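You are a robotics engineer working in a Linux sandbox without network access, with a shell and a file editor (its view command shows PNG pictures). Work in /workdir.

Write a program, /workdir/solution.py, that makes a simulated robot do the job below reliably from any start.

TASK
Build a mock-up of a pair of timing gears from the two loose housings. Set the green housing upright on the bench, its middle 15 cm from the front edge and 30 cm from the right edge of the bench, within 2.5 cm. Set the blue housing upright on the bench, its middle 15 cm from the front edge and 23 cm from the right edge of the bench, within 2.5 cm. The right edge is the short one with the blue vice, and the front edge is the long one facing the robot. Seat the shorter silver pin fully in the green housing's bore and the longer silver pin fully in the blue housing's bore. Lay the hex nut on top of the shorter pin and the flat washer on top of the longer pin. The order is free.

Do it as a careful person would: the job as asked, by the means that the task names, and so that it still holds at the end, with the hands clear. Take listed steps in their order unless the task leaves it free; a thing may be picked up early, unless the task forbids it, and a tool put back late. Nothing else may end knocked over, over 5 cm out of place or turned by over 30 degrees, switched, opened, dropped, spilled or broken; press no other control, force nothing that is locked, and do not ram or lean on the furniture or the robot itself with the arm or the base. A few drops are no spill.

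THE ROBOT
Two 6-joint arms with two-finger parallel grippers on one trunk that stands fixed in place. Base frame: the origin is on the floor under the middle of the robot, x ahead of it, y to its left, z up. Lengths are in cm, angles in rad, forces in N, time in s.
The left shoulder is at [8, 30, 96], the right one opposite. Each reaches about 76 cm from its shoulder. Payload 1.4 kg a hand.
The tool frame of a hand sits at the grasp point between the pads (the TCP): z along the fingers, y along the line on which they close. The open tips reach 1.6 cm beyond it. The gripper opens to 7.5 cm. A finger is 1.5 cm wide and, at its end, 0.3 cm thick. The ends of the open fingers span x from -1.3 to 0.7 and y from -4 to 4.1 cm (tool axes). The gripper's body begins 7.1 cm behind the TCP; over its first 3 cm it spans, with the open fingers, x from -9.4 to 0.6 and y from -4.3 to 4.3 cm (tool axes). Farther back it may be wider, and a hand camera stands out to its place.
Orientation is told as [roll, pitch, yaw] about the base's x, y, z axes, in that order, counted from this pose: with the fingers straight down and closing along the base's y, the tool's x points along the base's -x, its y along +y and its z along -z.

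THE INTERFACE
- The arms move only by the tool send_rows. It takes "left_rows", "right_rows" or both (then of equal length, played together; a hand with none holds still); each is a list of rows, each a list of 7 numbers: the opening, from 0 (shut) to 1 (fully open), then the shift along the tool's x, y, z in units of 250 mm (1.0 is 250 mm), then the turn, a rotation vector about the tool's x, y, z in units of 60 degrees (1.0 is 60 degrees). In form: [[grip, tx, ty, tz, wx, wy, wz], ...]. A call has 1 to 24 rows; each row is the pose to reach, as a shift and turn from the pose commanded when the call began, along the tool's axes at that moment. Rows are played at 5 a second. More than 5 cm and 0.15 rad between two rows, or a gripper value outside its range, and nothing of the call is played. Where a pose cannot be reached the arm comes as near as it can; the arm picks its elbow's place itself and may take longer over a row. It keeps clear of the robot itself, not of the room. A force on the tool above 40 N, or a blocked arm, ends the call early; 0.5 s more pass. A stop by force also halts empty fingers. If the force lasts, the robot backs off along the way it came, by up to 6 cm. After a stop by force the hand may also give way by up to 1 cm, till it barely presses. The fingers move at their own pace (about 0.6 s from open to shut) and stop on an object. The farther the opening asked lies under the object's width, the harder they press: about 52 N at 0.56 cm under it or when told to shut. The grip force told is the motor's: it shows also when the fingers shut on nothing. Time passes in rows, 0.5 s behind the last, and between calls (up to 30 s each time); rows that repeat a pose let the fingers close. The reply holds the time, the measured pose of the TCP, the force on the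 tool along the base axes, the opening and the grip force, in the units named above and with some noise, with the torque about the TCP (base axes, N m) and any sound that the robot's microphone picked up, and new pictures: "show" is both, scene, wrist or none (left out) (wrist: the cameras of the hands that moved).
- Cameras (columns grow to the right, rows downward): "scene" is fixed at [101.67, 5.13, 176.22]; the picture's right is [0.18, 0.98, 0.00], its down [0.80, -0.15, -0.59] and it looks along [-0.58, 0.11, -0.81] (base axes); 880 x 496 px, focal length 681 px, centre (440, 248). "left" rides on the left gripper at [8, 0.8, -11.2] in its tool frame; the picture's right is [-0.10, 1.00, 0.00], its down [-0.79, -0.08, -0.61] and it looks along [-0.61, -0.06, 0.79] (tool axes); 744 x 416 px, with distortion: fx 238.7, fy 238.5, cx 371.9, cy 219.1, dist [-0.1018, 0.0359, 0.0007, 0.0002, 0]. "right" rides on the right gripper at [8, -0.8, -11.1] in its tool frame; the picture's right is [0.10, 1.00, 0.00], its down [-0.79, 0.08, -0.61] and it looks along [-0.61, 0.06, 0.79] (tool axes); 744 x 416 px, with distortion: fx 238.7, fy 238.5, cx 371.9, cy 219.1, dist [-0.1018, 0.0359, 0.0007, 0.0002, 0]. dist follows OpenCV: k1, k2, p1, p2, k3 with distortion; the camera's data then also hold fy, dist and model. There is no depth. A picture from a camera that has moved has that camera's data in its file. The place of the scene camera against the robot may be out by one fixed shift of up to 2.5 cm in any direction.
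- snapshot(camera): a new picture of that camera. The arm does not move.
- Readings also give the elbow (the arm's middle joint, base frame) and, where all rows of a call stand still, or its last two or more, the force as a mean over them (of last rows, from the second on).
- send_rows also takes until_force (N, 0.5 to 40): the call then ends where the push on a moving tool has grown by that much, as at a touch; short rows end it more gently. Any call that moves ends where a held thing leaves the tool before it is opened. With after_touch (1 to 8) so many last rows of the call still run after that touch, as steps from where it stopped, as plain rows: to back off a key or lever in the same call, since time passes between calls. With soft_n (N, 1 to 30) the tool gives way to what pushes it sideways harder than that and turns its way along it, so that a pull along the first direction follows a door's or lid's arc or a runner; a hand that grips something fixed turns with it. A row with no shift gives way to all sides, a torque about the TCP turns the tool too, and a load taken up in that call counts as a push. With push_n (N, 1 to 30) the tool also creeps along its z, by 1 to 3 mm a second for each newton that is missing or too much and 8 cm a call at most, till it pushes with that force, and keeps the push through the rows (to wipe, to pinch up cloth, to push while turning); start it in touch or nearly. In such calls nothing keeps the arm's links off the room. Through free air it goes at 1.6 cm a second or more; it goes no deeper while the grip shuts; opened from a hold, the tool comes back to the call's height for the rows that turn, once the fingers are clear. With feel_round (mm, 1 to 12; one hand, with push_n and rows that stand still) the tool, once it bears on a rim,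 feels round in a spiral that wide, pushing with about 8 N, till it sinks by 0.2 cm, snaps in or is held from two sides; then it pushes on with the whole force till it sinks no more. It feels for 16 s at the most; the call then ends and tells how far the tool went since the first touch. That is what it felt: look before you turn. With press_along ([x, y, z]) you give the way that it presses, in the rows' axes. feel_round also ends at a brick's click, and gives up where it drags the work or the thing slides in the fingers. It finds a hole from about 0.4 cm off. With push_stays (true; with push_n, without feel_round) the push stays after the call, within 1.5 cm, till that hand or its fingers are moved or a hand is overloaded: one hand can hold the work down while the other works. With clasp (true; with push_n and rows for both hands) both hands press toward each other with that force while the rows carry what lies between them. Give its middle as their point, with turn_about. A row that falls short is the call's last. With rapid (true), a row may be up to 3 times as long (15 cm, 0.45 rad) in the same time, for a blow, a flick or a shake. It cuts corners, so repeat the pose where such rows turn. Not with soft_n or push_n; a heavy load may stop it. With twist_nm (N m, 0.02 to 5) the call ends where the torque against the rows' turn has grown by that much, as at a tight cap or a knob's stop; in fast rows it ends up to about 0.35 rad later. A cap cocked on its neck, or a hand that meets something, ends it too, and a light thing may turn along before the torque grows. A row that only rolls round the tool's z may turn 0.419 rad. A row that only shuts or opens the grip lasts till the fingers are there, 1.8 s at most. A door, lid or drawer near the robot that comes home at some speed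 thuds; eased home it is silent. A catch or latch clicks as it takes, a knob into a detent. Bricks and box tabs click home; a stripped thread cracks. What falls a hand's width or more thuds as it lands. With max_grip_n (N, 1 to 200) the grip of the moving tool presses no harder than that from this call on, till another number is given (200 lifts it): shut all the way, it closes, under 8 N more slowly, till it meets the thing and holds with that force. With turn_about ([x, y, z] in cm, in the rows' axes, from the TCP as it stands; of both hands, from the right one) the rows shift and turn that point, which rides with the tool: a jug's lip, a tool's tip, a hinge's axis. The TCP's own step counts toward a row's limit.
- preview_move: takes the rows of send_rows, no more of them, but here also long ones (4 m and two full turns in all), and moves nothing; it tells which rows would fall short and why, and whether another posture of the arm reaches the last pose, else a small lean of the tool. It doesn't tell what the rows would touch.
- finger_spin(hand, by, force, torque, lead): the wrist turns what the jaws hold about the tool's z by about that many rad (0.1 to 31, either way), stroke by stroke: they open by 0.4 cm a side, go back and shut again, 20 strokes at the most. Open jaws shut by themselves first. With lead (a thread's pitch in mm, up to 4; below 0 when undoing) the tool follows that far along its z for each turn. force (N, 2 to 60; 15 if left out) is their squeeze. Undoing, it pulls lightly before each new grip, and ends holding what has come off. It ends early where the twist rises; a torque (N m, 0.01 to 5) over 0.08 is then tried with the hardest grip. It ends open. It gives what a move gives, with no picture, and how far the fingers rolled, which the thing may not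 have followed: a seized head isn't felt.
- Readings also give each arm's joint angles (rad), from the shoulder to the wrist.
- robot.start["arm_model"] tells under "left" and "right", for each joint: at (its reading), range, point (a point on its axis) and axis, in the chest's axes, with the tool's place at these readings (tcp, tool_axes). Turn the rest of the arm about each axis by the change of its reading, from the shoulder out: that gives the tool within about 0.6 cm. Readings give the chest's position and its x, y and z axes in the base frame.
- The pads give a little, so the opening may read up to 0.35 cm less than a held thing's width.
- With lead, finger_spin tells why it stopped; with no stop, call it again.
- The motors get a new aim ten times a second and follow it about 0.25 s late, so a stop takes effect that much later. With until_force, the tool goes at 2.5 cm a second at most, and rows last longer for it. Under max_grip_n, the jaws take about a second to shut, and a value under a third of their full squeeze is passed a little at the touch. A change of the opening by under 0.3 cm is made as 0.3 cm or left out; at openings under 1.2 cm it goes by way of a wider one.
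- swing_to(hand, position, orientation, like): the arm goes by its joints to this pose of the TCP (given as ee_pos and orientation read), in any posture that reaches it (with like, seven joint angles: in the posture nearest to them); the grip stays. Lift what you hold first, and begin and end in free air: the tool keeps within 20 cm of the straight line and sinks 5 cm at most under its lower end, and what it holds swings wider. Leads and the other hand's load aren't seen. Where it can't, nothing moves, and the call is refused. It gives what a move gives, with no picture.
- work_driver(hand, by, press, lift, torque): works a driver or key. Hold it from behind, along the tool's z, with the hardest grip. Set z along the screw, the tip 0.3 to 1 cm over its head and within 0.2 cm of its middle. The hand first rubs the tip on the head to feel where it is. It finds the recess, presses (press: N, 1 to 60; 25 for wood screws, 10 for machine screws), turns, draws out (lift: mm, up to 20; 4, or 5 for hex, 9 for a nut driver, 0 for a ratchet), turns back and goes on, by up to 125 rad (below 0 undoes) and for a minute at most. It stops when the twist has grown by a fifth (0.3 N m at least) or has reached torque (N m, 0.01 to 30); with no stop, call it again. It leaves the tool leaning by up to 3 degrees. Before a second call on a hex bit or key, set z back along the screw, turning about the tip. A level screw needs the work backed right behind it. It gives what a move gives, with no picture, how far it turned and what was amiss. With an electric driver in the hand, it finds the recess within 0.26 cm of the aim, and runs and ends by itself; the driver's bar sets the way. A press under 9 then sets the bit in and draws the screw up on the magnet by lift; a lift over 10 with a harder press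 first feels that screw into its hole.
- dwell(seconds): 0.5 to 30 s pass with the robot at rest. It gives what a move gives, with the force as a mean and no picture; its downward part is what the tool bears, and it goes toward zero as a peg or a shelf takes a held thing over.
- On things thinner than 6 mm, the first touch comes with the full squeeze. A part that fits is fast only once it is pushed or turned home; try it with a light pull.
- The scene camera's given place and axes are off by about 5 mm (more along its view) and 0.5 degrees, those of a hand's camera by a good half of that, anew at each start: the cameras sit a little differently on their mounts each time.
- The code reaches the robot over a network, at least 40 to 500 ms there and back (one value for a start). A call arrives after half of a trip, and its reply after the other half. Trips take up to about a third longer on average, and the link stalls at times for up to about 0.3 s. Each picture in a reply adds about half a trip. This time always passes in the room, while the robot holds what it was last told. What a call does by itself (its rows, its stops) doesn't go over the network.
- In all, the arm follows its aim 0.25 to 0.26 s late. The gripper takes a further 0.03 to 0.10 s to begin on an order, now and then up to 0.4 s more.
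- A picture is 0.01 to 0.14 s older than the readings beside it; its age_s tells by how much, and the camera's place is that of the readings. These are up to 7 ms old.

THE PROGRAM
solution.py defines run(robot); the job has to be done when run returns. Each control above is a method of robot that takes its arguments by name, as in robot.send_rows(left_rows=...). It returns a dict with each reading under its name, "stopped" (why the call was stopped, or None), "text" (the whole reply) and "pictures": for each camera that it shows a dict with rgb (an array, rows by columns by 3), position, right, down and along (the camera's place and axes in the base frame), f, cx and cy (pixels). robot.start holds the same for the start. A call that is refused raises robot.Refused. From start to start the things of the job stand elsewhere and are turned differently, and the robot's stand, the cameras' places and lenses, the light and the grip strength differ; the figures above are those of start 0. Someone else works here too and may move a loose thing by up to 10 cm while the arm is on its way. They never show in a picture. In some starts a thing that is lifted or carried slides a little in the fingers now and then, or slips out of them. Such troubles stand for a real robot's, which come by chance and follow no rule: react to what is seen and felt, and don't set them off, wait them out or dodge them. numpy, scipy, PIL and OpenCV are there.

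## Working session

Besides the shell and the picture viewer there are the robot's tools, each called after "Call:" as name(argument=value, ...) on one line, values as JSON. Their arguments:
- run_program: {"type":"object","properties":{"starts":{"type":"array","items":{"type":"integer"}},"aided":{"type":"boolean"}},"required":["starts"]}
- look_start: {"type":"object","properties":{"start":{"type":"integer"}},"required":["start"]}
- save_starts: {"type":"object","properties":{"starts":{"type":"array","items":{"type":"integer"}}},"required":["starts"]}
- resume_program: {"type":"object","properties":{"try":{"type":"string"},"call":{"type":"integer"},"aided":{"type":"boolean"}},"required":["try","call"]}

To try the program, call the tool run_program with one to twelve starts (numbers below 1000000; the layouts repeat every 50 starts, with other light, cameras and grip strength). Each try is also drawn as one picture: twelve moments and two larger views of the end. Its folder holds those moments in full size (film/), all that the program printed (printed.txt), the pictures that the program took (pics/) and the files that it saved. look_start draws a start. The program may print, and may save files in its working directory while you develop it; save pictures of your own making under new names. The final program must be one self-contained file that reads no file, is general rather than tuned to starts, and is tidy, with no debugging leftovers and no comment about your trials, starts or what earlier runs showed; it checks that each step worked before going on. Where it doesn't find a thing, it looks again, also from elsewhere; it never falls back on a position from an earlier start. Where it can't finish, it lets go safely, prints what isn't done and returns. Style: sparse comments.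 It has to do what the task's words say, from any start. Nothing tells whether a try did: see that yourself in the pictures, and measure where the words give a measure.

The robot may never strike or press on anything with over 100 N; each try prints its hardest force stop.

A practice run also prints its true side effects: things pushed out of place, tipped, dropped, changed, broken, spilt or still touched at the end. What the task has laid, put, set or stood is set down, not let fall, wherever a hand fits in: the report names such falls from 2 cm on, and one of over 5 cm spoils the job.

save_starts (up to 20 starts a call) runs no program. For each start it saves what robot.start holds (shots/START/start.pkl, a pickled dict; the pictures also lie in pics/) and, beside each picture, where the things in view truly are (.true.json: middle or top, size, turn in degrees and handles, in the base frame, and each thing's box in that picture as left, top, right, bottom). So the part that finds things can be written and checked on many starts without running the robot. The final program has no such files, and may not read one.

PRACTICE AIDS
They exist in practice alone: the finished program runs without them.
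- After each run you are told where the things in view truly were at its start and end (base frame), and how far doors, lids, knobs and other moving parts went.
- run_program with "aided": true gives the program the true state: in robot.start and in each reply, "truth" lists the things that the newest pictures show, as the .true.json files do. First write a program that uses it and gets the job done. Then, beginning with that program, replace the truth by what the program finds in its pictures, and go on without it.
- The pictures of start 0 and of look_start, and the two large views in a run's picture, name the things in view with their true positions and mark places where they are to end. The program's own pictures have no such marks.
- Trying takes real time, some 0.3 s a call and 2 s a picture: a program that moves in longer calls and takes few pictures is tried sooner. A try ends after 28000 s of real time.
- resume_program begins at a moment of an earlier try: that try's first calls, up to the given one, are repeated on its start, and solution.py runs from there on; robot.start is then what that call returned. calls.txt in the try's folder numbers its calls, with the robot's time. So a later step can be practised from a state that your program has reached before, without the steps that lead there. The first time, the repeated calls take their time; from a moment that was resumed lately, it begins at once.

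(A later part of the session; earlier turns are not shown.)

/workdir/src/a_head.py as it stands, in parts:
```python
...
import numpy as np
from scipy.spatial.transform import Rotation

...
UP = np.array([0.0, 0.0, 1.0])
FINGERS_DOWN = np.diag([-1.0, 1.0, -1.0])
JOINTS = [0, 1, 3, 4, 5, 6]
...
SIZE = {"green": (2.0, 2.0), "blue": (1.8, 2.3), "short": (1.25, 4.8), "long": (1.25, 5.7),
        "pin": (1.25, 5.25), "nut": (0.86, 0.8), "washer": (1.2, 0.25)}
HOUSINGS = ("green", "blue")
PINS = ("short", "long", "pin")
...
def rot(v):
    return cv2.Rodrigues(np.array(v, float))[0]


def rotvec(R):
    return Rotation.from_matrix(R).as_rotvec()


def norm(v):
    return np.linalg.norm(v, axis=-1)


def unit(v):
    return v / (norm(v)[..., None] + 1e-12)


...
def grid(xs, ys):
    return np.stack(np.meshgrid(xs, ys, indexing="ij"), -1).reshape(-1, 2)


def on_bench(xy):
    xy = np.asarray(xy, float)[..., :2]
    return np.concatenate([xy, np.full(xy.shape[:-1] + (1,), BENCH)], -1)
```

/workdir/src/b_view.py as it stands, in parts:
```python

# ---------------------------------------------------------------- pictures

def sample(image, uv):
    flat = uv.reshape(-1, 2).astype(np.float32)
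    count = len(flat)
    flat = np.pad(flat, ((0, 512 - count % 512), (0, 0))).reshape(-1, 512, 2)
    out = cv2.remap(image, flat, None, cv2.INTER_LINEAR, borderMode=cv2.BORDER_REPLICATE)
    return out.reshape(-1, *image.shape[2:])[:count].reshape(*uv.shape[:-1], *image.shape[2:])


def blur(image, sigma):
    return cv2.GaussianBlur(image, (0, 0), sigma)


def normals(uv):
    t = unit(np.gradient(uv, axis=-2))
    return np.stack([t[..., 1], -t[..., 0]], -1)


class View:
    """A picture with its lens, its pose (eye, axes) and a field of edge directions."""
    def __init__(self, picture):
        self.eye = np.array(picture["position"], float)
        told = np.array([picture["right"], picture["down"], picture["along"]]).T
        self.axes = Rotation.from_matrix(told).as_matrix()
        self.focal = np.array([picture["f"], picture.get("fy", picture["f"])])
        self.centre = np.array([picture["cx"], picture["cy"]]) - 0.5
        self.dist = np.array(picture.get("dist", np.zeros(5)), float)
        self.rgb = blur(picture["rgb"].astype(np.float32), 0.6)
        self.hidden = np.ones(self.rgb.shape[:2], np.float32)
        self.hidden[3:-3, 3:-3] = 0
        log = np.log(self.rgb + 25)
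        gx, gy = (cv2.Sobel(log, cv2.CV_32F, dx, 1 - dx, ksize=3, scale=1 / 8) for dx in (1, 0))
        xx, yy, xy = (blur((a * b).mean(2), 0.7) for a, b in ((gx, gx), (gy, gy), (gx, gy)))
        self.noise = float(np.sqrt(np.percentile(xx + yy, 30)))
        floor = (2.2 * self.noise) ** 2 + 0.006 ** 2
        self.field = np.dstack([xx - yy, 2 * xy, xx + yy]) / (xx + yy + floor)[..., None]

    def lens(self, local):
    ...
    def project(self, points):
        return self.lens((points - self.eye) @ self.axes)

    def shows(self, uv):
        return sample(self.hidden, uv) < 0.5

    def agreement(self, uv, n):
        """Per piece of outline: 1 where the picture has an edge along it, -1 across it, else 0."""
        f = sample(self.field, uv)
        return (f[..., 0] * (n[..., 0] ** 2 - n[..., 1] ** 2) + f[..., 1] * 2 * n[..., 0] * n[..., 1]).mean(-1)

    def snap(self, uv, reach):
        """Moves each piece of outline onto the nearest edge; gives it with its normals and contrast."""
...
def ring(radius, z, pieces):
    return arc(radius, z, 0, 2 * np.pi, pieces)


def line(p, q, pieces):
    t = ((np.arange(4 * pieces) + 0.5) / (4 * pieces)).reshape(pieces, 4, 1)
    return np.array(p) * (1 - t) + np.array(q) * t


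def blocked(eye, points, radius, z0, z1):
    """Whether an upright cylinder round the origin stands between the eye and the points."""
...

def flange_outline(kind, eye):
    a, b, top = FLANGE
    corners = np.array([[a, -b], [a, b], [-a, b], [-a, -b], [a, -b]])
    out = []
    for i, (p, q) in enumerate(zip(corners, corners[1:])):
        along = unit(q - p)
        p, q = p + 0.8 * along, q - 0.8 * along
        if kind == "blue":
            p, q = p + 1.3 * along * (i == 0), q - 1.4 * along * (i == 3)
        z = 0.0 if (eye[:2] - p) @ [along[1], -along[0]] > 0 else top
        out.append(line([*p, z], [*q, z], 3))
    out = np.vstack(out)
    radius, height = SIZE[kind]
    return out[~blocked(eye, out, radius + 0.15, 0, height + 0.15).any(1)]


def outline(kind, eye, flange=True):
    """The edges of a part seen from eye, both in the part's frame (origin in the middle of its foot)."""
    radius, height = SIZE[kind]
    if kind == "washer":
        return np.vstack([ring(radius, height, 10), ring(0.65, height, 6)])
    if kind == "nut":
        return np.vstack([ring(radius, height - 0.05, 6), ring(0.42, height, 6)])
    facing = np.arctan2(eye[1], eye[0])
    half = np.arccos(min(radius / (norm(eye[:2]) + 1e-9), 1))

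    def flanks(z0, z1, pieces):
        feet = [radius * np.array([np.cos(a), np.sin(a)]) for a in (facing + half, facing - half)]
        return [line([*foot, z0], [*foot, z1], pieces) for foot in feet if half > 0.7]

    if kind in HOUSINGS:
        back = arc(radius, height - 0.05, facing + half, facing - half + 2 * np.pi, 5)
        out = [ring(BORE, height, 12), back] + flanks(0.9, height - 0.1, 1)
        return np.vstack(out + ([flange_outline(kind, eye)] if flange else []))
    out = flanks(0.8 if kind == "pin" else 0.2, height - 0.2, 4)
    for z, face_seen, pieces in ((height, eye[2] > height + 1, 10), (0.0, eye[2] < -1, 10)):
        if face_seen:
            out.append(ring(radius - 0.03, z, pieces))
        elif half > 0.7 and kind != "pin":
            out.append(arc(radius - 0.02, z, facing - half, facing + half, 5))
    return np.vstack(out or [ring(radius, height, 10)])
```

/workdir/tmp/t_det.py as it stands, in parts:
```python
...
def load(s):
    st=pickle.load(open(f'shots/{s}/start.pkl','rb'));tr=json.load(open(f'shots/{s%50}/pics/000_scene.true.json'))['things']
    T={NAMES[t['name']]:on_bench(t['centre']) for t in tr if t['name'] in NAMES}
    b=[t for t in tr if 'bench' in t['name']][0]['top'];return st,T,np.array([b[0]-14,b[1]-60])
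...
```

View /workdir/tmp/a.png

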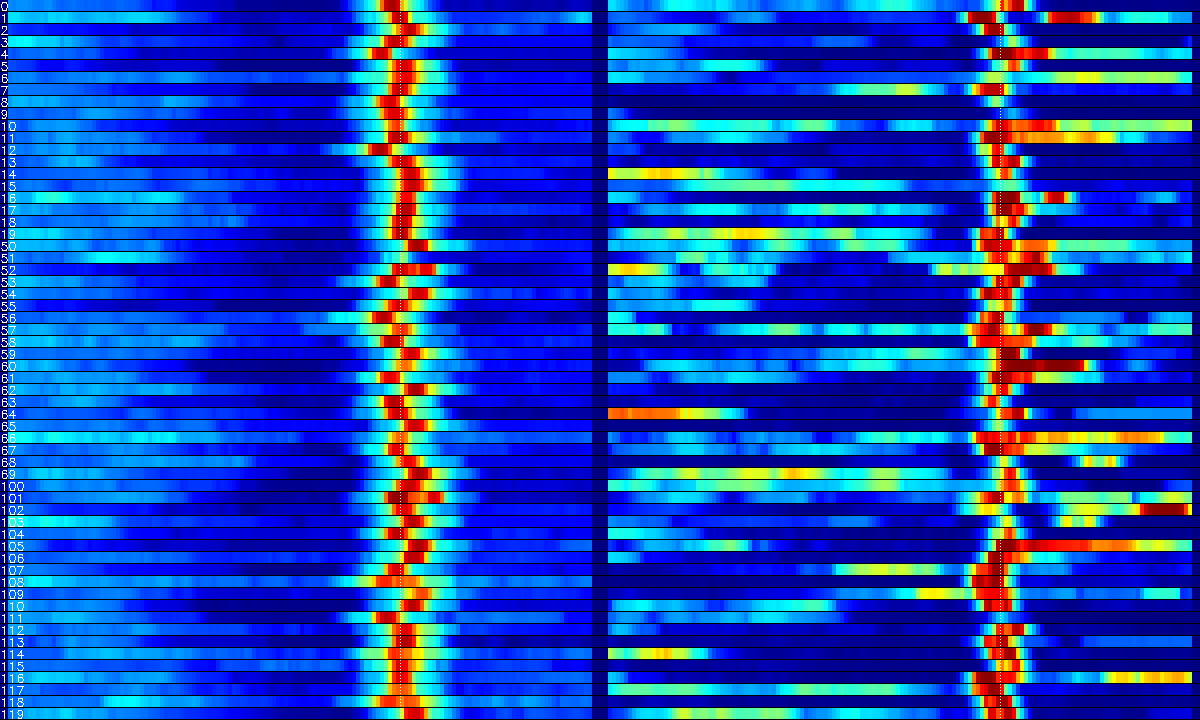

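```bash
cd /workdir; python3 - <<'E'
s=open('src/b_view.py').read()
s=s.replace('''        self.hidden = np.ones(self.rgb.shape[:2], np.float32)
        self.hidden[3:-3, 3:-3] = 0
''','''        self.hand = None
        self.solids = {}
''')
s=s.replace('''    def shows(self, uv):
        return sample(self.hidden, uv) < 0.5
''','''    def shows(self, points, but=None):
        """Which points are in the picture and hidden neither by the camera's hand nor by a known part."""
        uv = self.project(points)
        seen = (uv > 3).all(-1) & (uv < np.array(self.rgb.shape[1::-1]) - 4).all(-1)
        if self.hand is not None:
            p, R, opening = self.hand
            for faces in hand_solids(opening):
                seen &= ~pierces((self.eye - p) @ R, (points - p) @ R, faces)
        for part, (p, R) in self.solids.items():
            if part is not but:
                radius, height = SIZE[part.kind]
                seen &= ~blocked((self.eye - p) @ R, (points - p) @ R, radius + 0.06, 0, height + 0.04)
        return seen
''')
s=s.replace('''def flange_outline(kind, eye):''','''def pierces(eye, points, faces):
    """Whether the solid {x: faces[:, :3] @ x <= faces[:, 3]} stands between the eye and the points."""
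    rate = (points - eye) @ faces[:, :3].T
    t = (faces[:, 3] - faces[:, :3] @ eye) / np.where(np.abs(rate) < 1e-6, 1e-6, rate)
    return np.where(rate <= -1e-6, t, 0).max(-1) < np.where(rate > -1e-6, t, 1).min(-1).clip(max=1)


def hand_solids(opening):
    inner = opening / 2 - 0.08
    solids = [np.array([[1, 0, 0, 1.0], [-1, 0, 0, 9.4], [0, 1, 0, 6.3], [0, -1, 0, 6.3], [0, 0, 1, -4.4]])]
    for side in (1, -1):
        solids.append(np.array([[1, 0, 0, 0.75], [0, 0, 1, 1.75], [0, -side, 0, -inner],
                                [0, side, 0.3, inner + 1.0], [-1, 0, 1, 2.3]]))
    return solids


def finger_outline(opening):
    """Both fingers as their hand's camera sees them, in the tool frame; the normals point inward."""
    front = [(0.62, 1.68, -3.4), (0.62, 0.8, -1.4), (0.62, 0.46, 0.3), (0.62, 0.26, 1.5)]
    back = [(-0.49, 0.02, 1.6), (-0.86, 0.02, 1.2), (-1.49, 0.02, 0.5), (-2.1, 0.02, -0.3)]
    pieces = [line(p, q, 2) for edge in (front, back) for p, q in zip(edge, edge[1:])]
    one = np.vstack(pieces + [line((0.54, 0.18, 1.6), (0.54, 0.04, 1.6), 1)]) + [0, opening / 2, 0]
    return np.vstack([one, one[:, ::-1] * [1, -1, 1]])


def flange_outline(kind, eye):''')
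s=s.replace('''        if kind == "blue":
            p, q = p + 1.3 * along * (i == 0), q - 1.4 * along * (i == 3)
''','''        if kind == "blue":  # one corner is chipped: leave out both that it may be
            p, q = p + 1.3 * along * (i % 2 == 0), q - 1.4 * along * (i % 2 == 1)
''')
s=s.replace('''def outline(kind, eye, flange=True):''','''def outline(kind, eye, corners=True):''').replace("if flange else []","if corners else []")
s=s.replace('''    if kind == "nut":
        return np.vstack([ring(radius, height - 0.05, 6), ring(0.42, height, 6)])
''','''    if kind == "nut":
        tips = [(0.93 * np.cos(a), 0.93 * np.sin(a), height - 0.05) for a in np.arange(7) * np.pi / 3]
        flats = [line(p, q, 2) for p, q in zip(tips, tips[1:])]
        return np.vstack([ring(0.42, height, 6)] + (flats if corners else [ring(radius, height - 0.05, 6)]))
''')
open('src/b_view.py','w').write(s)
E
cat > src/c_find.py <<'E'


# ---------------------------------------------------------------- searching a picture

def edge_profile(view, axis, at, span):
    """How much of each bench-plane line {axis: at} over the span is an edge, and how much is in view."""
    along = np.arange(*span, 0.4)
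    best = np.zeros(len(at))
    for turn in np.radians([-1.5, -0.75, 0.75, 1.5, 0]):
        xy = np.empty((len(at), len(along), 2))
        xy[..., axis] = at[:, None] + turn * (along - along.mean())
        xy[..., 1 - axis] = along
        uv = view.project(on_bench(xy))
        seen = view.shows(on_bench(xy))
        agree = view.agreement(uv[:, :, None], normals(uv)[:, :, None])
        best = np.maximum(best, (agree * seen).sum(1) / np.maximum(seen.sum(1), 0.4 * len(along)))
    return best, np.minimum(seen.mean(1) / 0.4, 1)


def find_edge(views, axis, inside, span):
    """The first straight edge that the views agree on, going down the axis from inside the bench."""
    at = np.arange(inside, inside - 36, -0.1)
    profiles = [edge_profile(view, axis, at, span) for view in views]
    share = sum(p for p, _ in profiles) / np.maximum(sum(w for _, w in profiles), 1)
    share = blur(share[None], 1.5)[0]
    if share.max() < 0.35:
        return None
    first = np.argmax(share > 0.8 * share.max())
    return at[first + np.argmax(share[first:first + 8])]


def tinted(rgb, kind):
    r, g, b = np.moveaxis(rgb + 10, -1, 0)
    if kind == "green":
        return (g > 1.3 * r) & (b > 1.12 * r) & (g > 1.05 * b)
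    return (b > 1.25 * g) & (b > 1.25 * r) & (g < 1.2 * r)


def likeness(view, kind, spots, R, but=None):
    """How well the part, turned by R and with its foot at each of the nearby spots, fits the picture."""
    radius, height = SIZE[kind]

    def place(points):
        return spots[:, None, None] + points @ R.T

    def colours(points):
        return sample(view.rgb, view.project(place(points)))

    def level(points):
        return np.log(np.median(colours(points).mean(-1), axis=(1, 2)) + 10)

    def busy(points):
        return sample(view.field[..., 2], view.project(place(points))).mean((1, 2))

    def visible_mean(values, points, least):
        seen = view.shows(place(points)[:, :, 1], but)
        return (values * seen).sum(1) / np.maximum(seen.sum(1), least * seen.shape[1])

    edges = outline(kind, (view.eye - spots.mean(0)) @ R, corners=False)
    uv = view.project(place(edges))
    score = visible_mean(view.agreement(uv, normals(uv[len(uv) // 2])), edges, 0.4 if but else 0.7)
    if kind in HOUSINGS:
        body = np.vstack([ring(radius - 0.2, height, 6), ring(2.2, 0.4, 4)])
        colour = visible_mean(tinted(colours(body), kind).mean(-1), body, 0.4)
        return 0.5 * score + 0.5 * colour - tinted(colours(ring(5.0, 0.5, 6)), kind).mean((1, 2))
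    if but:
        return score
    middle, around = ring(0.08, height, 1), level(ring(radius + 0.9, 0, 3))
    face = level(ring(0.7 * radius + 0.05, height, 3))
    score -= np.clip(around - face - 0.25, 0, 0.5)
    if kind in PINS:
        return score - 0.15 * busy(ring(0.3, height, 1))
    score -= 0.3 * busy(ring(radius + 1.1, 0.3, 5))
    if kind == "nut":
        return score + np.clip(face - level(middle), -0.4, 0.4) - 0.2
    return score + 0.1 - np.clip(np.abs(level(middle) - around) - 0.15, 0, 0.5)


def scan(view, kind, low, high):
    """Scores of the upright part at the spots of a grid on the bench."""
    step = 0.4 if kind in HOUSINGS else 0.2
    tile = grid(np.arange(0, 4, step), np.arange(0, 4, step))
    spots, scores = [np.zeros((0, 3))], [np.zeros(0)]
    for corner in grid(np.arange(low[0], high[0], 4), np.arange(low[1], high[1], 4)):
        some = on_bench(corner + tile)
        top = some + UP * SIZE[kind][1]
        some = some[view.shows(top) & (view.pixels(top) > 2.5)]
        if kind in HOUSINGS and len(some):
            rims = some[:, None] + ring(SIZE[kind][0] - 0.2, SIZE[kind][1], 2).reshape(-1, 3)
            some = some[tinted(sample(view.rgb, view.project(rims)), kind).any(1)]
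        if len(some):
            spots.append(some)
            scores.append(likeness(view, kind, some, np.eye(3)))
    return np.vstack(spots), np.concatenate(scores)


def best_turn(view, kind, p, R):
    """R turned about the part's axis so that the flange or the nut's flats fit the picture."""
    turns = [R @ rot(UP * a) for a in np.radians(np.arange(0, 60 if kind == "nut" else 180, 4))]
    scores = []
    for turn in turns:
        eye = (view.eye - p) @ turn
        points = p + (outline(kind, eye) if kind == "nut" else flange_outline(kind, eye)) @ turn.T
        uv = view.project(points)
        scores.append((view.agreement(uv, normals(uv)) * view.shows(points[:, 1])).sum())
    return turns[np.argmax(scores)]
E
python3 - <<'E'
s=open('src/b_view.py').read()
s=s.replace('''    def shows(self, points''','''    def pixels(self, points):
        """Pixels to a cm at these points."""
        return self.focal[0] / norm(points - self.eye)

    def shows(self, points''')
open('src/b_view.py','w').write(s)
E
cat > src/d_filter.py <<'E'


# ---------------------------------------------------------------- estimation

class Filter:
    """An iterated Kalman filter over named blocks of unknowns."""

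    def __init__(self):
        self.x, self.cov, self.at = np.zeros(0), np.zeros((0, 0)), {}

    def reset(self, name, mean, sd):
        if name not in self.at:
            self.at[name] = np.arange(len(sd)) + len(self.x)
            self.x, self.cov = np.pad(self.x, (0, len(sd))), np.pad(self.cov, (0, len(sd)))
        self.fade(name, 0, sd)
        self.x[self.at[name]] = mean

    def fade(self, name, keep, sd):
        """Scales a block by keep and makes it less sure by sd."""
        i = self.at[name]
        self.x[i] *= keep
        self.cov[i] *= keep
        self.cov[:, i] *= keep
        self.cov[i, i] += np.square(sd)

    def sd(self, name):
        return np.sqrt(np.maximum(np.diag(self.cov)[self.at[name]], 0))

    def linear(self, function, x, names):
        value = function(x)
        slope = np.zeros((len(value), len(x)))
        for i in np.concatenate([self.at[name] for name in names]):
            if self.cov[i, i] > 0:
                nudged = x.copy()
                nudged[i] += 1e-4
                slope[:, i] = (function(nudged) - value) / 1e-4
        return value, slope

    def replace(self, name, function, names, sd):
        """A block becomes a function of the unknowns."""
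        value, slope = self.linear(function, self.x, names)
        change = np.eye(len(self.x))
        change[self.at[name]] = slope
        self.cov = change @ self.cov @ change.T
        self.x[self.at[name]] = value
        self.fade(name, 1, sd)

    def fit(self, misfit, names, x, sd, shared=0):
        """The unknowns and their covariance if misfit(x) is 0 but for noise; outliers count little."""
        value, slope = self.linear(misfit, x, names)
        wanted = slope @ (x - self.x) - value
        spread = slope @ self.cov @ slope.T + shared
        variance = np.square(sd) + np.zeros(len(value))
        for _ in range(4):
            inverse = np.linalg.inv(spread + np.diag(variance))
            variance = np.square(sd) + (variance * (inverse @ wanted)) ** 2 / 1.5
        gain = self.cov @ slope.T @ inverse
        cov = self.cov - gain @ slope @ self.cov
        return self.x + gain @ wanted, (cov + cov.T) / 2
E
cat > src/e_arm.py <<'E'


# ---------------------------------------------------------------- the arms

class Arm:
    """Kinematics with the learnt errors, and motion that takes up the joints' friction."""

    FRICTION = np.radians([0.22, 0.7, 0.55, 0.4, 0.27, 0.33])
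    SWAY = np.array([0.003] * 3 + [0.08] * 3)

    def __init__(self, robot, name, estimate):
        self.robot, self.name, self.estimate = robot, name, estimate
        start = robot.start
        model = start["arm_model"][name]
        chest = np.array(start["chest axes"])
        self.zero = np.array(model["at"])[JOINTS]
        self.limits = np.array(model["range"])[JOINTS]
        self.pivots = np.array(model["point"])[JOINTS] @ chest + start["chest position"]
        self.axes = unit(np.array(model["axis"])[JOINTS] @ chest)
        self.home = (np.array(model["tcp"]) @ chest + start["chest position"],
                     Rotation.from_matrix((np.array(model["tool_axes"]) @ chest).T).as_matrix())
        self.blocks = [name + " joints", name + " sway", name + " camera"]
        estimate.reset(self.blocks[0], 0, [0.02, 0.02, 0.025, 0.04, 0.04, 0.045, 0.015, 0.025, 0.025])
        estimate.reset(self.blocks[1], 0, self.SWAY)
        estimate.reset(self.blocks[2], 0, [0.005] * 3 + [0.27] * 3)
        self.read(start)
        self.grip = self.opening / 7.5
        self.commanded = self.q.copy()
        self.slack = np.array([-self.FRICTION, self.FRICTION])
        self.finger_views = 0
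        p, R = self.chain(self.q)[:2]
        camera = View(start["pictures"][name])
        self.mount = (camera.eye - p) @ R, R.T @ camera.axes

    def read(self, reply):
        self.opening = reply[self.name + "_opening"]
        self.force = np.array(reply[self.name + "_contact_force"])
        p = np.array(reply[self.name + "_ee_pos"])
        R = Rotation.from_euler("xyz", reply[self.name + "_orientation"]).as_matrix() @ FINGERS_DOWN
        self.q = self.solve(p, R, np.array(reply[self.name + "_joint angles"])[JOINTS], as_read=True)[0]
        self.state = self.chain(self.q)

    def chain(self, q):
        """The tool's pose as read, its Jacobian, and how the joints' offsets and sag displace it."""
        M, shift, axes, pivots = np.eye(3), np.zeros(3), [], []
        for axis, pivot, angle in zip(self.axes, self.pivots, q - self.zero):
            axes.append(M @ axis)
            pivots.append(M @ pivot + shift)
            M = M @ rot(axis * angle)
            shift = pivots[-1] - M @ pivot
        p, R = M @ self.home[0] + shift, M @ self.home[1]
        axes, pivots = np.array(axes), np.array(pivots)
        J = np.vstack([axes.T, np.cross(axes, p - pivots).T])
        torque = (np.cross(pivots[5] - pivots[1:4], -UP) * axes[1:4]).sum(1) / [40, 30, 20]
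        return p, R, J, np.hstack([J, J[:, 1:4] * torque, np.eye(6)])

    def pose(self, x=None, state=None):
        """Where the tool truly is."""
        p, R, _, effect = state or self.state
        x = self.estimate.x if x is None else x
        error = effect @ np.concatenate([x[self.estimate.at[name]] for name in self.blocks[:2]])
        return p + error[3:], rot(error[:3]) @ R

    def lens_in_tool(self, x):
        error = x[self.estimate.at[self.blocks[2]]]
        return self.mount[0] + error[3:], rot(error[:3]) @ self.mount[1]

    def camera(self, x):
        (p, R), (eye, axes) = self.pose(x), self.lens_in_tool(x)
        return p + R @ eye, R @ axes

    def solve(self, p, R, q, as_read=False):
        """Joint angles near q for this pose, and whether they reach it."""
        for _ in range(25):
            state = self.chain(q)
            here, turned = state[:2] if as_read else self.pose(state=state)
            miss = np.r_[20 * cv2.Rodrigues(R @ turned.T)[0].ravel(), p - here]
            if norm(miss) < 0.003:
                return q, True
            J = state[2] * np.array([20, 20, 20, 1, 1, 1])[:, None]
            step = np.linalg.solve(J.T @ J + 0.5 * np.eye(6), J.T @ miss)
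            q = q + step / max(1, np.abs(step).max() / 0.4)
            if not as_read:
                q = np.clip(q, np.maximum(self.limits[:, 0], [-9, -9, 0.35, -9, -9, -9]), self.limits[:, 1])
        return q, False

    def bearing(self, p):
        return np.arctan2(p[1] - self.pivots[0, 1], p[0] - self.pivots[0, 0])

    def margin(self, p, R):
        """How far the joints stay from their ends and the elbow from straight; below 0 if out of reach."""
        if norm(p - R @ [4.3, 0, 16.7] - self.pivots[1]) > 63:
            return -1.0
        q, reached = self.solve(p, R, np.array([self.bearing(p) * self.axes[0, 2], 0.7, 1.3, 0.8, 1.57, 0]))
        return min((q - self.limits[:, 0]).min(), (self.limits[:, 1] - q).min(), q[2] - 0.4) if reached else -1.0

    def play(self, joints, touching=False, **options):
        """Sends commanded joint angles as rows; tells whether the call ran to its end."""
        p0, R0 = self.chain(self.commanded)[:2]
        rows = []
        for q in joints:
            p, R = self.chain(q)[:2]
            rows.append([float(v) for v in (self.grip, *((p - p0) @ R0 / 25), *(rotvec(R0.T @ R) * 3 / np.pi))])
        before, (p, R) = self.q, self.pose()
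        reply = self.robot.send_rows(**{self.name + "_rows": rows}, show="none", **options)
        self.read(reply)
        moved = self.q - before
        self.commanded = joints[-1]
        if reply["stopped"]:
            self.commanded = self.q + self.slack.mean(0)
        elif not touching:
            self.learn_friction(moved)
        here, turned = self.pose()
        keep = np.exp(-(norm(here - p) + 15 * norm(rotvec(turned @ R.T))) / 25)
        self.estimate.fade(self.blocks[1], keep, self.SWAY * np.sqrt(1.02 - keep ** 2))
        return not reply["stopped"]

    def learn_friction(self, moved):
        lag = self.commanded - self.q
        for j in range(6):
            side = int(moved[j] > 0)
            if abs(moved[j]) > 0.03:
                self.slack[:, j] += lag[j] - self.slack[side, j]
                self.slack[1 - side, j] = lag[j] - 2 * self.FRICTION[j] * np.sign(moved[j])
            elif abs(moved[j]) > 0.001:
                self.slack[side, j] = lag[j]
        self.slack = np.array([np.minimum(self.slack[0], lag), np.maximum(self.slack[1], lag)])

    def follow(self, poses, step=2.5, **options):
        """Moves the tool through these true poses, by about step cm a row."""
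        (p0, R0), q, goals = self.pose(), self.q, []
        for p, R in poses:
            turn = rotvec(R @ R0.T)
            count = int(max(norm(p - p0) / step, norm(turn) / min(0.11, step * 0.06))) + 1
            for t in np.arange(1, count + 1) / count:
                q = self.solve(p0 + t * (p - p0), rot(t * turn) @ R0, q)[0]
                goals.append(q)
            p0, R0 = p, R
        while goals:
            joints, q, lead = [], self.q, self.commanded - self.q
            for goal in goals[:23]:
                moving = np.abs(goal - q) > 0.0005
                lead = np.where(moving, np.where(goal > q, self.slack[1], self.slack[0]), lead)
                q = np.where(moving, goal, q)
                joints.append(q + lead)
            goals = goals[23:]
            if not self.play(joints + joints[-1:], **options):
                return False
        return True

    def settle(self, p, R, within, tries=4):
        """Corrects until the tool is that near p."""
        for _ in range(tries):
            if norm(self.pose()[0] - p) < within:
                return True
            self.follow([(p, R)])
        return norm(self.pose()[0] - p) < within

    def set_grip(self, opening, force=200):
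        self.grip = float(np.clip(opening / 7.5, 0, 1))
        self.play([self.commanded] * (6 if force < 200 else 2), touching=True, max_grip_n=force)


def hand_turn(yaw, tilt):
    """The tool's axes with the fingers leaning by tilt toward the bearing yaw, closing level."""
    return rot(UP * yaw) @ rot([0, -tilt, 0]) @ FINGERS_DOWN
E
cat > src/f_world.py <<'E'


# ---------------------------------------------------------------- what is known of the parts

class Part:
    """Its pose is a block of the filter: a foot point and a small turn on top of .turn, in its holder's frame."""

    def __init__(self, kind, name):
        self.kind, self.name = kind, name
        self.holder, self.turn = None, np.eye(3)
        self.known = self.turn_known = False
        self.sightings = 0
        self.rejected = []


class World:
    FOUND = {"green": 0.5, "blue": 0.5, "nut": 0.3, "washer": 0.25, "pin": 0.35, "short": 0.35, "long": 0.35}

    def __init__(self, robot):
        self.robot = robot
        self.estimate = Filter()
        self.estimate.reset("scene", 0, [0.008] * 3 + [1.4] * 3)
        self.arms = [Arm(robot, name, self.estimate) for name in ("right", "left")]
        kinds = ("green", "blue", "pin", "pin", "nut", "washer")
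        self.parts = [Part(kind, f"part {i}") for i, kind in enumerate(kinds)]
        self.corner = None

    def part(self, kind):
        return next(part for part in self.parts if part.kind == kind)

    def pose(self, part, x=None):
        x = self.estimate.x if x is None else x
        block = x[self.estimate.at[part.name]]
        p, R = block[:3], rot(block[3:]) @ part.turn
        if part.holder is None:
            return p, R
        tool, turned = part.holder.pose(x)
        return tool + turned @ p, turned @ R

    def place(self, part):
        return self.pose(part)[0]

    def hold(self, part, arm):
        """The fingers have shut on the part, which centres it between them and squares it to them."""
        def in_tool(x):
            (tool, turned), p = arm.pose(x), self.pose(part, x)[0]
            return np.r_[(p - tool) @ turned * [1, 0, 1], 0, 0, 0]

        turn = arm.pose()[1].T @ self.pose(part)[1]
        self.estimate.replace(part.name, in_tool, [part.name] + arm.blocks, [0.06, 0.03, 0.06, 0.008, 0.015, 0.03])
        axis = turn[:, 2]
        part.holder, part.turn = arm, rot(np.cross(axis, unit(axis * [1, 0, 1]))) @ turn

    def let_go(self, part, level):
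        """The part now stands upright with its foot at this level."""
        turn = self.pose(part)[1]
        self.estimate.replace(part.name, lambda x: np.r_[self.pose(part, x)[0][:2], level, 0, 0, 0],
                              [part.name] + part.holder.blocks, [0.15, 0.15, 0, 0, 0, 0.05])
        part.holder, part.turn = None, rot(UP * np.arctan2(turn[1, 0], turn[0, 0]))

    def camera(self, arm, view):
        """The function that gives a view's true eye and axes from the unknowns, and the blocks that it uses."""
        if arm is not None:
            return arm.camera, list(arm.blocks)
        eye, axes, i = view.eye, view.axes, self.estimate.at["scene"]
        return lambda x: (eye + x[i[3:]], rot(x[i[:3]]) @ axes), ["scene"]

    def aim(self, view, x):
        view.eye, view.axes = view.camera(x)
        view.hand = (*view.arm.pose(x), view.arm.opening) if view.arm else None
        view.solids = {part: self.pose(part, x) for part in self.parts if part.known}

    def look(self, arm=None, picture=None):
        """Takes a picture with that arm's camera, or the scene's, and learns from it."""
        if picture is None:
            name = arm.name if arm else "scene"
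            reply = self.robot.snapshot(camera=name)
            picture = reply["pictures"][name]
            for each in self.arms:
                each.read(reply)
        view = View(picture)
        view.arm = arm
        view.camera, view.blocks = self.camera(arm, view)
        if arm and arm.finger_views < 3 and arm.opening > 7 and not any(p.holder is arm for p in self.parts):
            self.fit_fingers(view, arm)
        self.track(view, [part for part in self.parts if part.known and part.holder in (None, arm)])
        return view

    def fit_fingers(self, view, arm):
        estimate, fingers = self.estimate, finger_outline(arm.opening)

        def predicted(x):
            eye, axes = arm.lens_in_tool(x)
            return view.lens((fingers - eye) @ axes)

        x = estimate.x
        uv = predicted(x)
        shifts = grid(np.arange(-16, 17.0), np.arange(-16, 17.0))[:, None, None]
        level, inward = np.log(view.rgb.mean(2) + 25), 2 * normals(uv)
        darker = np.clip(sample(level, uv + shifts - inward) - sample(level, uv + shifts + inward), -0.4, 0.4)
        if darker.mean((1, 2)).max() < 0.15:
            return
        uv = uv + shifts[np.argmax(darker.mean((1, 2)))]
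        for reach in (4, 3, 2):
            found, n, contrast = view.snap(uv, reach)
            x, cov = estimate.fit(lambda x: ((predicted(x) - found) * n).sum(-1).mean(-1), arm.blocks[2:], x,
                                  0.5 + 0.03 / (contrast + 0.003))
            uv = predicted(x)
        estimate.x, estimate.cov = x, cov
        arm.finger_views += 1

    def track(self, view, parts):
        """Finds the parts near where they are expected, then fits all unknowns to their outlines."""
        estimate = self.estimate
        x, cov = estimate.x.copy(), estimate.cov.copy()
        view.seen, view.missed = [], []
        for part in parts:
            self.aim(view, x)
            p, R = view.solids[part]
            height = SIZE[part.kind][1]
            edges = p + outline(part.kind, (view.eye - p) @ R, corners=False) @ R.T
            share, scale = view.shows(edges[:, 1], part).mean(), view.pixels(p)
            if share < 0.35 or scale < (5 if view.arm else 0):
                continue

            def pixel(x, offset=np.zeros(3)):
                (eye, axes), (p, R) = view.camera(x), self.pose(part, x)
                return view.lens((p + R[:, 2] * height + offset - eye) @ axes)

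            expected, slope = estimate.linear(pixel, x, view.blocks + [part.name])
            spread = slope @ cov @ slope.T + np.eye(2)
            reach = np.clip(3.5 * np.sqrt(np.linalg.eigvalsh(spread)[1]) / scale, 0.8, 6)
            steps = np.arange(-reach, reach, max(0.8 / scale, reach / 30))
            sight = unit(p - view.eye)
            across = unit(np.cross(view.axes[:, 1], sight))
            offsets = grid(steps, steps) @ np.array([across, np.cross(sight, across)])
            shifts = pixel(x, offsets) - expected
            surprise = np.sqrt((shifts @ np.linalg.inv(spread) * shifts).sum(1))
            scores = likeness(view, part.kind, p + offsets, R, part)
            best = np.argmax(scores - 0.025 * np.minimum(surprise, 6))
            self.note(view, part, scores[best], surprise[best], share, scale)
            if scores[best] < self.FOUND[part.kind]:
                view.missed += [part] if share > 0.7 else []
                continue
            if surprise[best] > 4.5:
                nudge = [0.5, 0.05, 0.5, 0, 0.15, 0] if part.holder else [0.6, 0.6, 0, 0, 0, 0.15]
                estimate.fade(part.name, 1, nudge)
                i = estimate.at[part.name]
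                cov[i, i] += np.square(nudge)
                slope = estimate.linear(pixel, x, view.blocks + [part.name])[1]
                spread = slope @ cov @ slope.T + np.eye(2)
            gain = cov @ slope.T @ np.linalg.inv(spread)
            x, cov = x + gain @ shifts[best], cov - gain @ slope @ cov
            view.seen.append(part)
            part.sightings += view.arm is not None
        if view.seen:
            self.fit_outlines(view, x)
        self.aim(view, estimate.x)
        for part in view.seen:
            if not part.turn_known and (part.kind in HOUSINGS or part.kind == "nut"):
                p, R = view.solids.pop(part)
                if part.holder is None and view.pixels(p) > (10 if part.kind == "nut" else 0):
                    part.turn, part.turn_known = best_turn(view, part.kind, p, R), True
                    i = estimate.at[part.name][5]
                    estimate.x[i], estimate.cov[i, i] = 0, 0.1 ** 2
                view.solids[part] = p, R

    def fit_outlines(self, view, x):
        for reach in (3, 2, 2):
            self.aim(view, x)
            pieces, sd, shared = [], [], []
            for part in view.seen:
                p, R = view.solids[part]
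                local = outline(part.kind, (view.eye - p) @ R, part.turn_known)
                local = local[view.shows(p + local @ R.T, part).all(1)]
                if len(local) > 2:
                    found, n, contrast = view.snap(view.project(p + local @ R.T), reach)
                    pieces.append((part, local, found, n))
                    sd.append(0.4 + 0.6 * view.noise / (contrast + 1e-4))
                    outward = np.sign(((found - found.mean((0, 1))) * n).sum((1, 2)))
                    shared.append(np.c_[0.2 * n.mean(1), 0.25 * outward])
            if not pieces:
                return

            def misfit(x):
                eye, axes = view.camera(x)
                out = []
                for part, local, found, n in pieces:
                    p, R = self.pose(part, x)
                    out.append(((view.lens((p + local @ R.T - eye) @ axes) - found) * n).sum(-1).mean(-1))
                return np.concatenate(out)

            names = view.blocks + [part.name for part in view.seen]
            x, cov = self.estimate.fit(misfit, names, x, np.concatenate(sd), block_diag(*[s @ s.T for s in shared]))
        self.estimate.x, self.estimate.cov = x, cov

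    def note(self, *a):
        pass

    def search(self, view, part, low, high):
        """Looks for a part all over a stretch of the bench; if it is there, it is known from now on."""
        part.known = False
        self.aim(view, self.estimate.x)
        kinds = ("short", "long") if part.kind == "pin" else (part.kind,)
        best = self.FOUND[part.kind], None, None
        for kind in kinds:
            spots, scores = scan(view, kind, low, high)
            for other, (p, _) in view.solids.items():
                scores[norm(spots - on_bench(p)) < SIZE[other.kind][0] + SIZE[kind][0]] = 0
            for p in part.rejected:
                scores[norm(spots - p) < 1.5] = 0
            if len(scores) and scores.max() > best[0]:
                best = scores.max(), spots[np.argmax(scores)], kind
        if best[1] is None:
            return False
        self.note(view, part, best[0], -1, 1, 1)
        self.put(view, part, best[1] + UP * (SIZE[best[2]][1] - SIZE[part.kind][1]))
        return True

    def put(self, view, part, spot):
        """Starts the part's block at a spot seen in this view, and as unsure as that view's pose is."""
        ray = (spot - view.eye) @ view.axes

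        def where(x):
            eye, axes = view.camera(x)
            d = axes @ ray
            return np.r_[eye + d * (spot[2] - eye[2]) / d[2], 0, 0, 0]

        self.estimate.reset(part.name, 0, np.zeros(6))
        self.estimate.replace(part.name, where, view.blocks, [0.3, 0.3, 0, 0, 0, 0])
        if part.kind == "pin":
            i, sight = self.estimate.at[part.name][:3], spot + UP * SIZE["pin"][1] - view.eye
            self.estimate.cov[np.ix_(i, i)] += np.outer(sight, sight) * (0.6 / sight[2]) ** 2
        part.holder, part.turn = None, np.eye(3)
        part.known, part.turn_known, part.sightings = True, False, 0
        self.track(view, [part])
E
sed -i 's/^from scipy.spatial.transform/from scipy.linalg import block_diag\nfrom scipy.spatial.transform/' src/a_head.py
cat > tmp/t_rep.py <<'E'
import pickle,json,sys,time,glob
exec(''.join(open(f).read() for f in sorted(glob.glob('src/[a-f]_*.py'))))
np.set_printoptions(precision=2,suppress=True,linewidth=200)
NAMES={'spare bearing housing':'green','chipped bearing housing':'blue','short aluminium pin':'short','aluminium pin':'long','nut':'nut','washer':'washer'}
class Fake: pass
def align(W,T):
    A=np.array([W.place(p)[:2] for p in W.parts]);B=np.array([min(T.values(),key=lambda t:norm(t[:2]-a))[:2] for a in A])
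    a,b=A-A.mean(0),B-B.mean(0);th=np.arctan2((a[:,0]*b[:,1]-a[:,1]*b[:,0]).sum(),(a*b).sum())
    return norm(a@rot(UP*th)[:2,:2].T-b),A.mean(0)-B.mean(0),np.degrees(th)
if __name__=='__main__':
  for run in sys.argv[1:]:
    r=Fake();r.start=pickle.load(open(run+'/start.pkl','rb'));L=pickle.load(open(run+'/log.pkl','rb'))
    T={NAMES[t['name']]:on_bench(t['centre']) for t in r.start['truth'] if t['name'] in NAMES}
    W=World(r);notes=[];W.note=lambda v,p,sc,su,sh,k:notes.append('%s %.2f/%.1f'%(p.kind[:2],sc,su))
    t0=time.time();v=W.look(None,r.start['pictures']['scene']);views=[v]
    for p in W.parts[:2]: W.search(v,p,[25,-45],[75,45])
    H=np.array([W.place(p) for p in W.parts[:2]])
    front=find_edge([v],0,H[:,0].min()-2,(H[:,1].min(),H[:,1].max()+15));print('front',front)
    for p in W.parts[2:]: W.search(v,p,[front-1,H[:,1].min()-22],[front+33,H[:,1].max()+25])
    print(notes,time.time()-t0,align(W,T));n=0
    for i,e in enumerate(L):
        if not e['rep']['pictures'] or e['rep'][e['hand']+'_opening']<7: continue
        n+=1
        a=W.arms[e['hand']=='left'];p0,R0=a.pose();a.read(e['rep']);p1,R1=a.pose()
        keep=np.exp(-(norm(p1-p0)+15*norm(rotvec(R1@R0.T)))/25);W.estimate.fade(a.blocks[1],keep,a.SWAY*np.sqrt(1.02-keep**2))
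        notes.clear();t0=time.time();v=W.look(a,e['rep']['pictures'][a.name]);p2,R2=a.pose()
        if e['hand']=='right' and n<8: views.append(v)
        if n%22 in(1,2,3,4,8,12,16): print(i,a.name[0],' '.join(notes),'| jump',p2-p1,'%.2f'%np.degrees(norm(rotvec(R2@R1.T))),'err %.2f'%align(W,T)[0].max(),'pz',np.array([W.place(p)[2]-82 for p in W.parts[2:4]]),'%.1fs'%(time.time()-t0))
    print(align(W,T),[W.estimate.x[W.estimate.at[a.blocks[2]]][3:] for a in W.arms])
    W.aim(views[0],W.estimate.x)
    print('edges',find_edge(views,0,H[:,0].min()-2,(H[:,1].min(),H[:,1].max()+15)),find_edge(views,1,H[:,1].min()-2,(front+2,front+24)),[t['top'] for t in r.start['truth'] if 'bench' in t['name']])
E
python3 tmp/t_rep.py runs/003_start3 runs/003_start13 | cut -c1-200
```

```text
front 33.57826332729335
['gr 0.89/-1.0', 'gr 0.91/0.6', 'bl 0.89/-1.0', 'bl 0.91/0.4', 'pi 0.85/-1.0', 'pi 0.84/0.2', 'pi 0.80/-1.0', 'pi 0.83/0.3', 'nu 0.69/-1.0', 'nu 0.69/0.2', 'wa 0.79/-1.0', 'wa 0.79/0.3'] 10.6225032806
1 r gr 0.86/0.8 bl 0.86/0.4 pi 0.88/0.3 nu 0.64/1.6 | jump [0.45 0.59 0.45] 1.71 err 10.05 pz [-0.52  0.26] 0.6s
5 r gr 0.89/0.6 bl 0.67/1.5 nu 0.77/1.6 | jump [ 0.34 -0.08 -0.17] 0.22 err 10.05 pz [-0.52  0.26] 0.2s
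6 r gr 0.91/0.7 bl 0.65/2.9 nu 0.70/1.3 | jump [ 0.05 -0.02  0.01] 0.28 err 10.06 pz [-0.52  0.28] 0.1s
7 r bl 0.58/1.2 pi 0.89/3.4 nu 0.62/1.8 | jump [-0.1  -0.08 -0.02] 0.27 err 10.05 pz [-0.52  0.28] 0.1s
11 r gr 0.92/1.9 bl 0.91/0.6 pi 0.78/1.3 pi 0.67/1.9 nu 0.77/1.4 | jump [ 0.06  0.13 -0.05] 0.16 err 10.01 pz [-0.49  0.23] 0.1s
15 r bl 0.66/1.1 pi 0.88/2.5 nu 0.78/0.9 | jump [-0.02 -0.09 -0.05] 0.12 err 10.01 pz [-0.51  0.22] 0.2s
19 r bl 0.69/0.7 pi 0.88/1.6 nu 0.78/1.0 | jump [-0.06  0.11 -0.  ] 0.22 err 10.02 pz [-0.51  0.21] 0.1s
28 l gr 0.90/0.7 bl 0.83/1.0 pi 0.52/0.8 nu 0.63/1.5 wa 0.38/1.3 | jump [ 0.38  0.74 -0.21] 3.15 err 9.98 pz [-0.53  0.19] 1.0s
32 l gr 0.93/2.9 bl 0.87/0.8 pi 0.59/1.2 nu 0.66/0.1 wa 0.32/1.8 | jump [-0.18  0.05  0.4 ] 1.05 err 9.98 pz [-0.53  0.19] 0.6s
33 l gr 0.93/0.0 bl 0.84/0.9 pi 0.50/1.0 nu 0.63/0.8 wa 0.23/0.8 | jump [-0.05  0.03 -0.01] 0.37 err 9.94 pz [-0.51  0.19] 0.3s
34 l gr 0.91/1.1 pi 0.85/1.5 nu 0.68/0.3 | jump [-0.03 -0.04 -0.06] 0.37 err 9.92 pz [-0.5   0.19] 0.2s
38 l gr 0.91/3.0 bl 0.78/1.7 nu 0.64/0.4 wa 0.70/0.3 | jump [ 0.03 -0.14  0.2 ] 0.23 err 9.84 pz [-0.48  0.19] 0.2s
42 l gr 0.84/0.6 bl 0.84/1.0 pi 0.59/1.1 nu 0.69/0.7 wa 0.75/0.5 | jump [ 0.21  0.03 -0.22] 0.32 err 9.74 pz [-0.46  0.22] 0.2s
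46 l bl 0.89/1.5 nu 0.66/0.5 | jump [-0.05 -0.12  0.1 ] 0.21 err 9.71 pz [-0.46  0.22] 0.1s
(array([3.9 , 0.58, 5.97, 2.18, 1.44, 9.7 ]), array([2.44, 0.45]), np.float64(7.595287823235955)) [array([-0.2 ,  0.02,  0.17]), array([ 0.47, -0.26, -0.61])]
edges 32.77826332729334 -30.764589229532646 [[46.0, 29.0, 82.0]]
front 36.53893594850169
['gr 0.87/-1.0', 'gr 0.88/0.3', 'bl 0.89/-1.0', 'bl 0.90/0.3', 'pi 0.74/-1.0', 'pi 0.75/0.1', 'pi 0.73/-1.0', 'pi 0.77/0.3', 'nu 0.66/-1.0', 'nu 0.55/0.3', 'wa 0.74/-1.0', 'wa 0.71/0.3'] 11.0840432643
1 r gr 0.91/1.1 bl 0.88/1.1 pi 0.79/0.2 pi 0.58/0.4 nu 0.74/0.9 wa 0.75/1.9 | jump [-0.5   0.39  0.  ] 4.03 err 0.09 pz [-0.59  0.29] 1.1s
5 r gr 0.93/0.9 bl 0.84/0.4 pi 0.79/0.2 nu 0.80/0.2 wa 0.78/0.6 | jump [-0.01 -0.24  0.07] 0.17 err 0.09 pz [-0.59  0.3 ] 0.2s
6 r gr 0.94/0.3 bl 0.70/2.9 pi 0.65/1.0 nu 0.84/1.5 wa 0.75/1.4 | jump [ 0.08 -0.28  0.  ] 0.22 err 0.09 pz [-0.54  0.32] 0.2s
7 r bl 0.84/0.7 nu 0.81/1.6 wa 0.76/1.7 | jump [ 0.02  0.09 -0.14] 0.26 err 0.07 pz [-0.56  0.29] 0.2s
11 r gr 0.87/0.1 bl 0.89/0.1 pi 0.83/0.8 nu 0.83/1.1 wa 0.89/1.9 | jump [-0.05  0.08 -0.01] 0.31 err 0.10 pz [-0.59  0.31] 0.3s
15 r gr 0.93/0.6 bl 0.73/1.4 pi 0.62/0.6 pi 0.78/1.8 nu 0.86/0.6 wa 0.84/1.3 | jump [ 0.06 -0.23  0.07] 0.24 err 0.08 pz [-0.61  0.33] 0.5s
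19 r bl 0.88/0.9 pi 0.59/1.2 pi 0.82/0.1 nu 0.80/0.8 wa 0.51/0.6 | jump [ 0.03 -0.03  0.08] 0.11 err 0.07 pz [-0.61  0.31] 0.2s
28 l gr 0.90/1.0 bl 0.89/1.0 pi 0.77/0.5 pi 0.88/0.1 nu 0.59/0.5 wa 0.40/0.2 | jump [-1.23  1.   -0.16] 3.79 err 0.07 pz [-0.61  0.29] 0.5s
32 l gr 0.93/0.3 bl 0.77/0.6 pi 0.89/0.8 nu 0.62/0.6 wa 0.40/0.6 | jump [ 0.08  0.07 -0.13] 0.40 err 0.07 pz [-0.61  0.29] 0.3s
33 l gr 0.92/4.5 bl 0.82/3.1 pi 0.87/2.7 nu 0.63/1.5 wa 0.67/0.4 | jump [ 0.08 -0.24 -0.29] 0.94 err 0.10 pz [-0.61  0.3 ] 0.4s
34 l gr 0.91/0.4 pi 0.77/0.9 pi 0.80/2.3 wa 0.80/1.0 | jump [0.21 0.03 0.06] 0.44 err 0.11 pz [-0.61  0.29] 0.3s
38 l gr 0.93/0.5 pi 0.90/0.8 pi 0.63/1.6 nu 0.64/1.2 wa 0.38/1.1 | jump [ 0.02 -0.08  0.02] 0.14 err 0.10 pz [-0.6   0.29] 0.1s
42 l gr 0.89/0.5 bl 0.79/0.5 pi 0.76/1.5 pi 0.58/1.0 nu 0.62/0.6 wa 0.91/0.9 | jump [-0.09  0.17 -0.17] 0.41 err 0.10 pz [-0.61  0.28] 0.2s
46 l gr 0.91/1.9 bl 0.79/0.6 pi 0.85/1.0 pi 0.60/1.1 nu 0.70/0.8 wa 0.57/0.6 | jump [ 0.12 -0.12  0.22] 0.23 err 0.10 pz [-0.61  0.28] 0.4s
(array([0.08, 0.08, 0.11, 0.07, 0.06, 0.04]), array([-0.88,  0.39]), np.float64(-0.8442470555322827)) [array([-0.03,  0.13, -0.19]), array([-0.24, -0.  ,  0.28])]
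edges 36.338935948501685 -30.61915528711904 [[51.0, 29.0, 82.0]]
```

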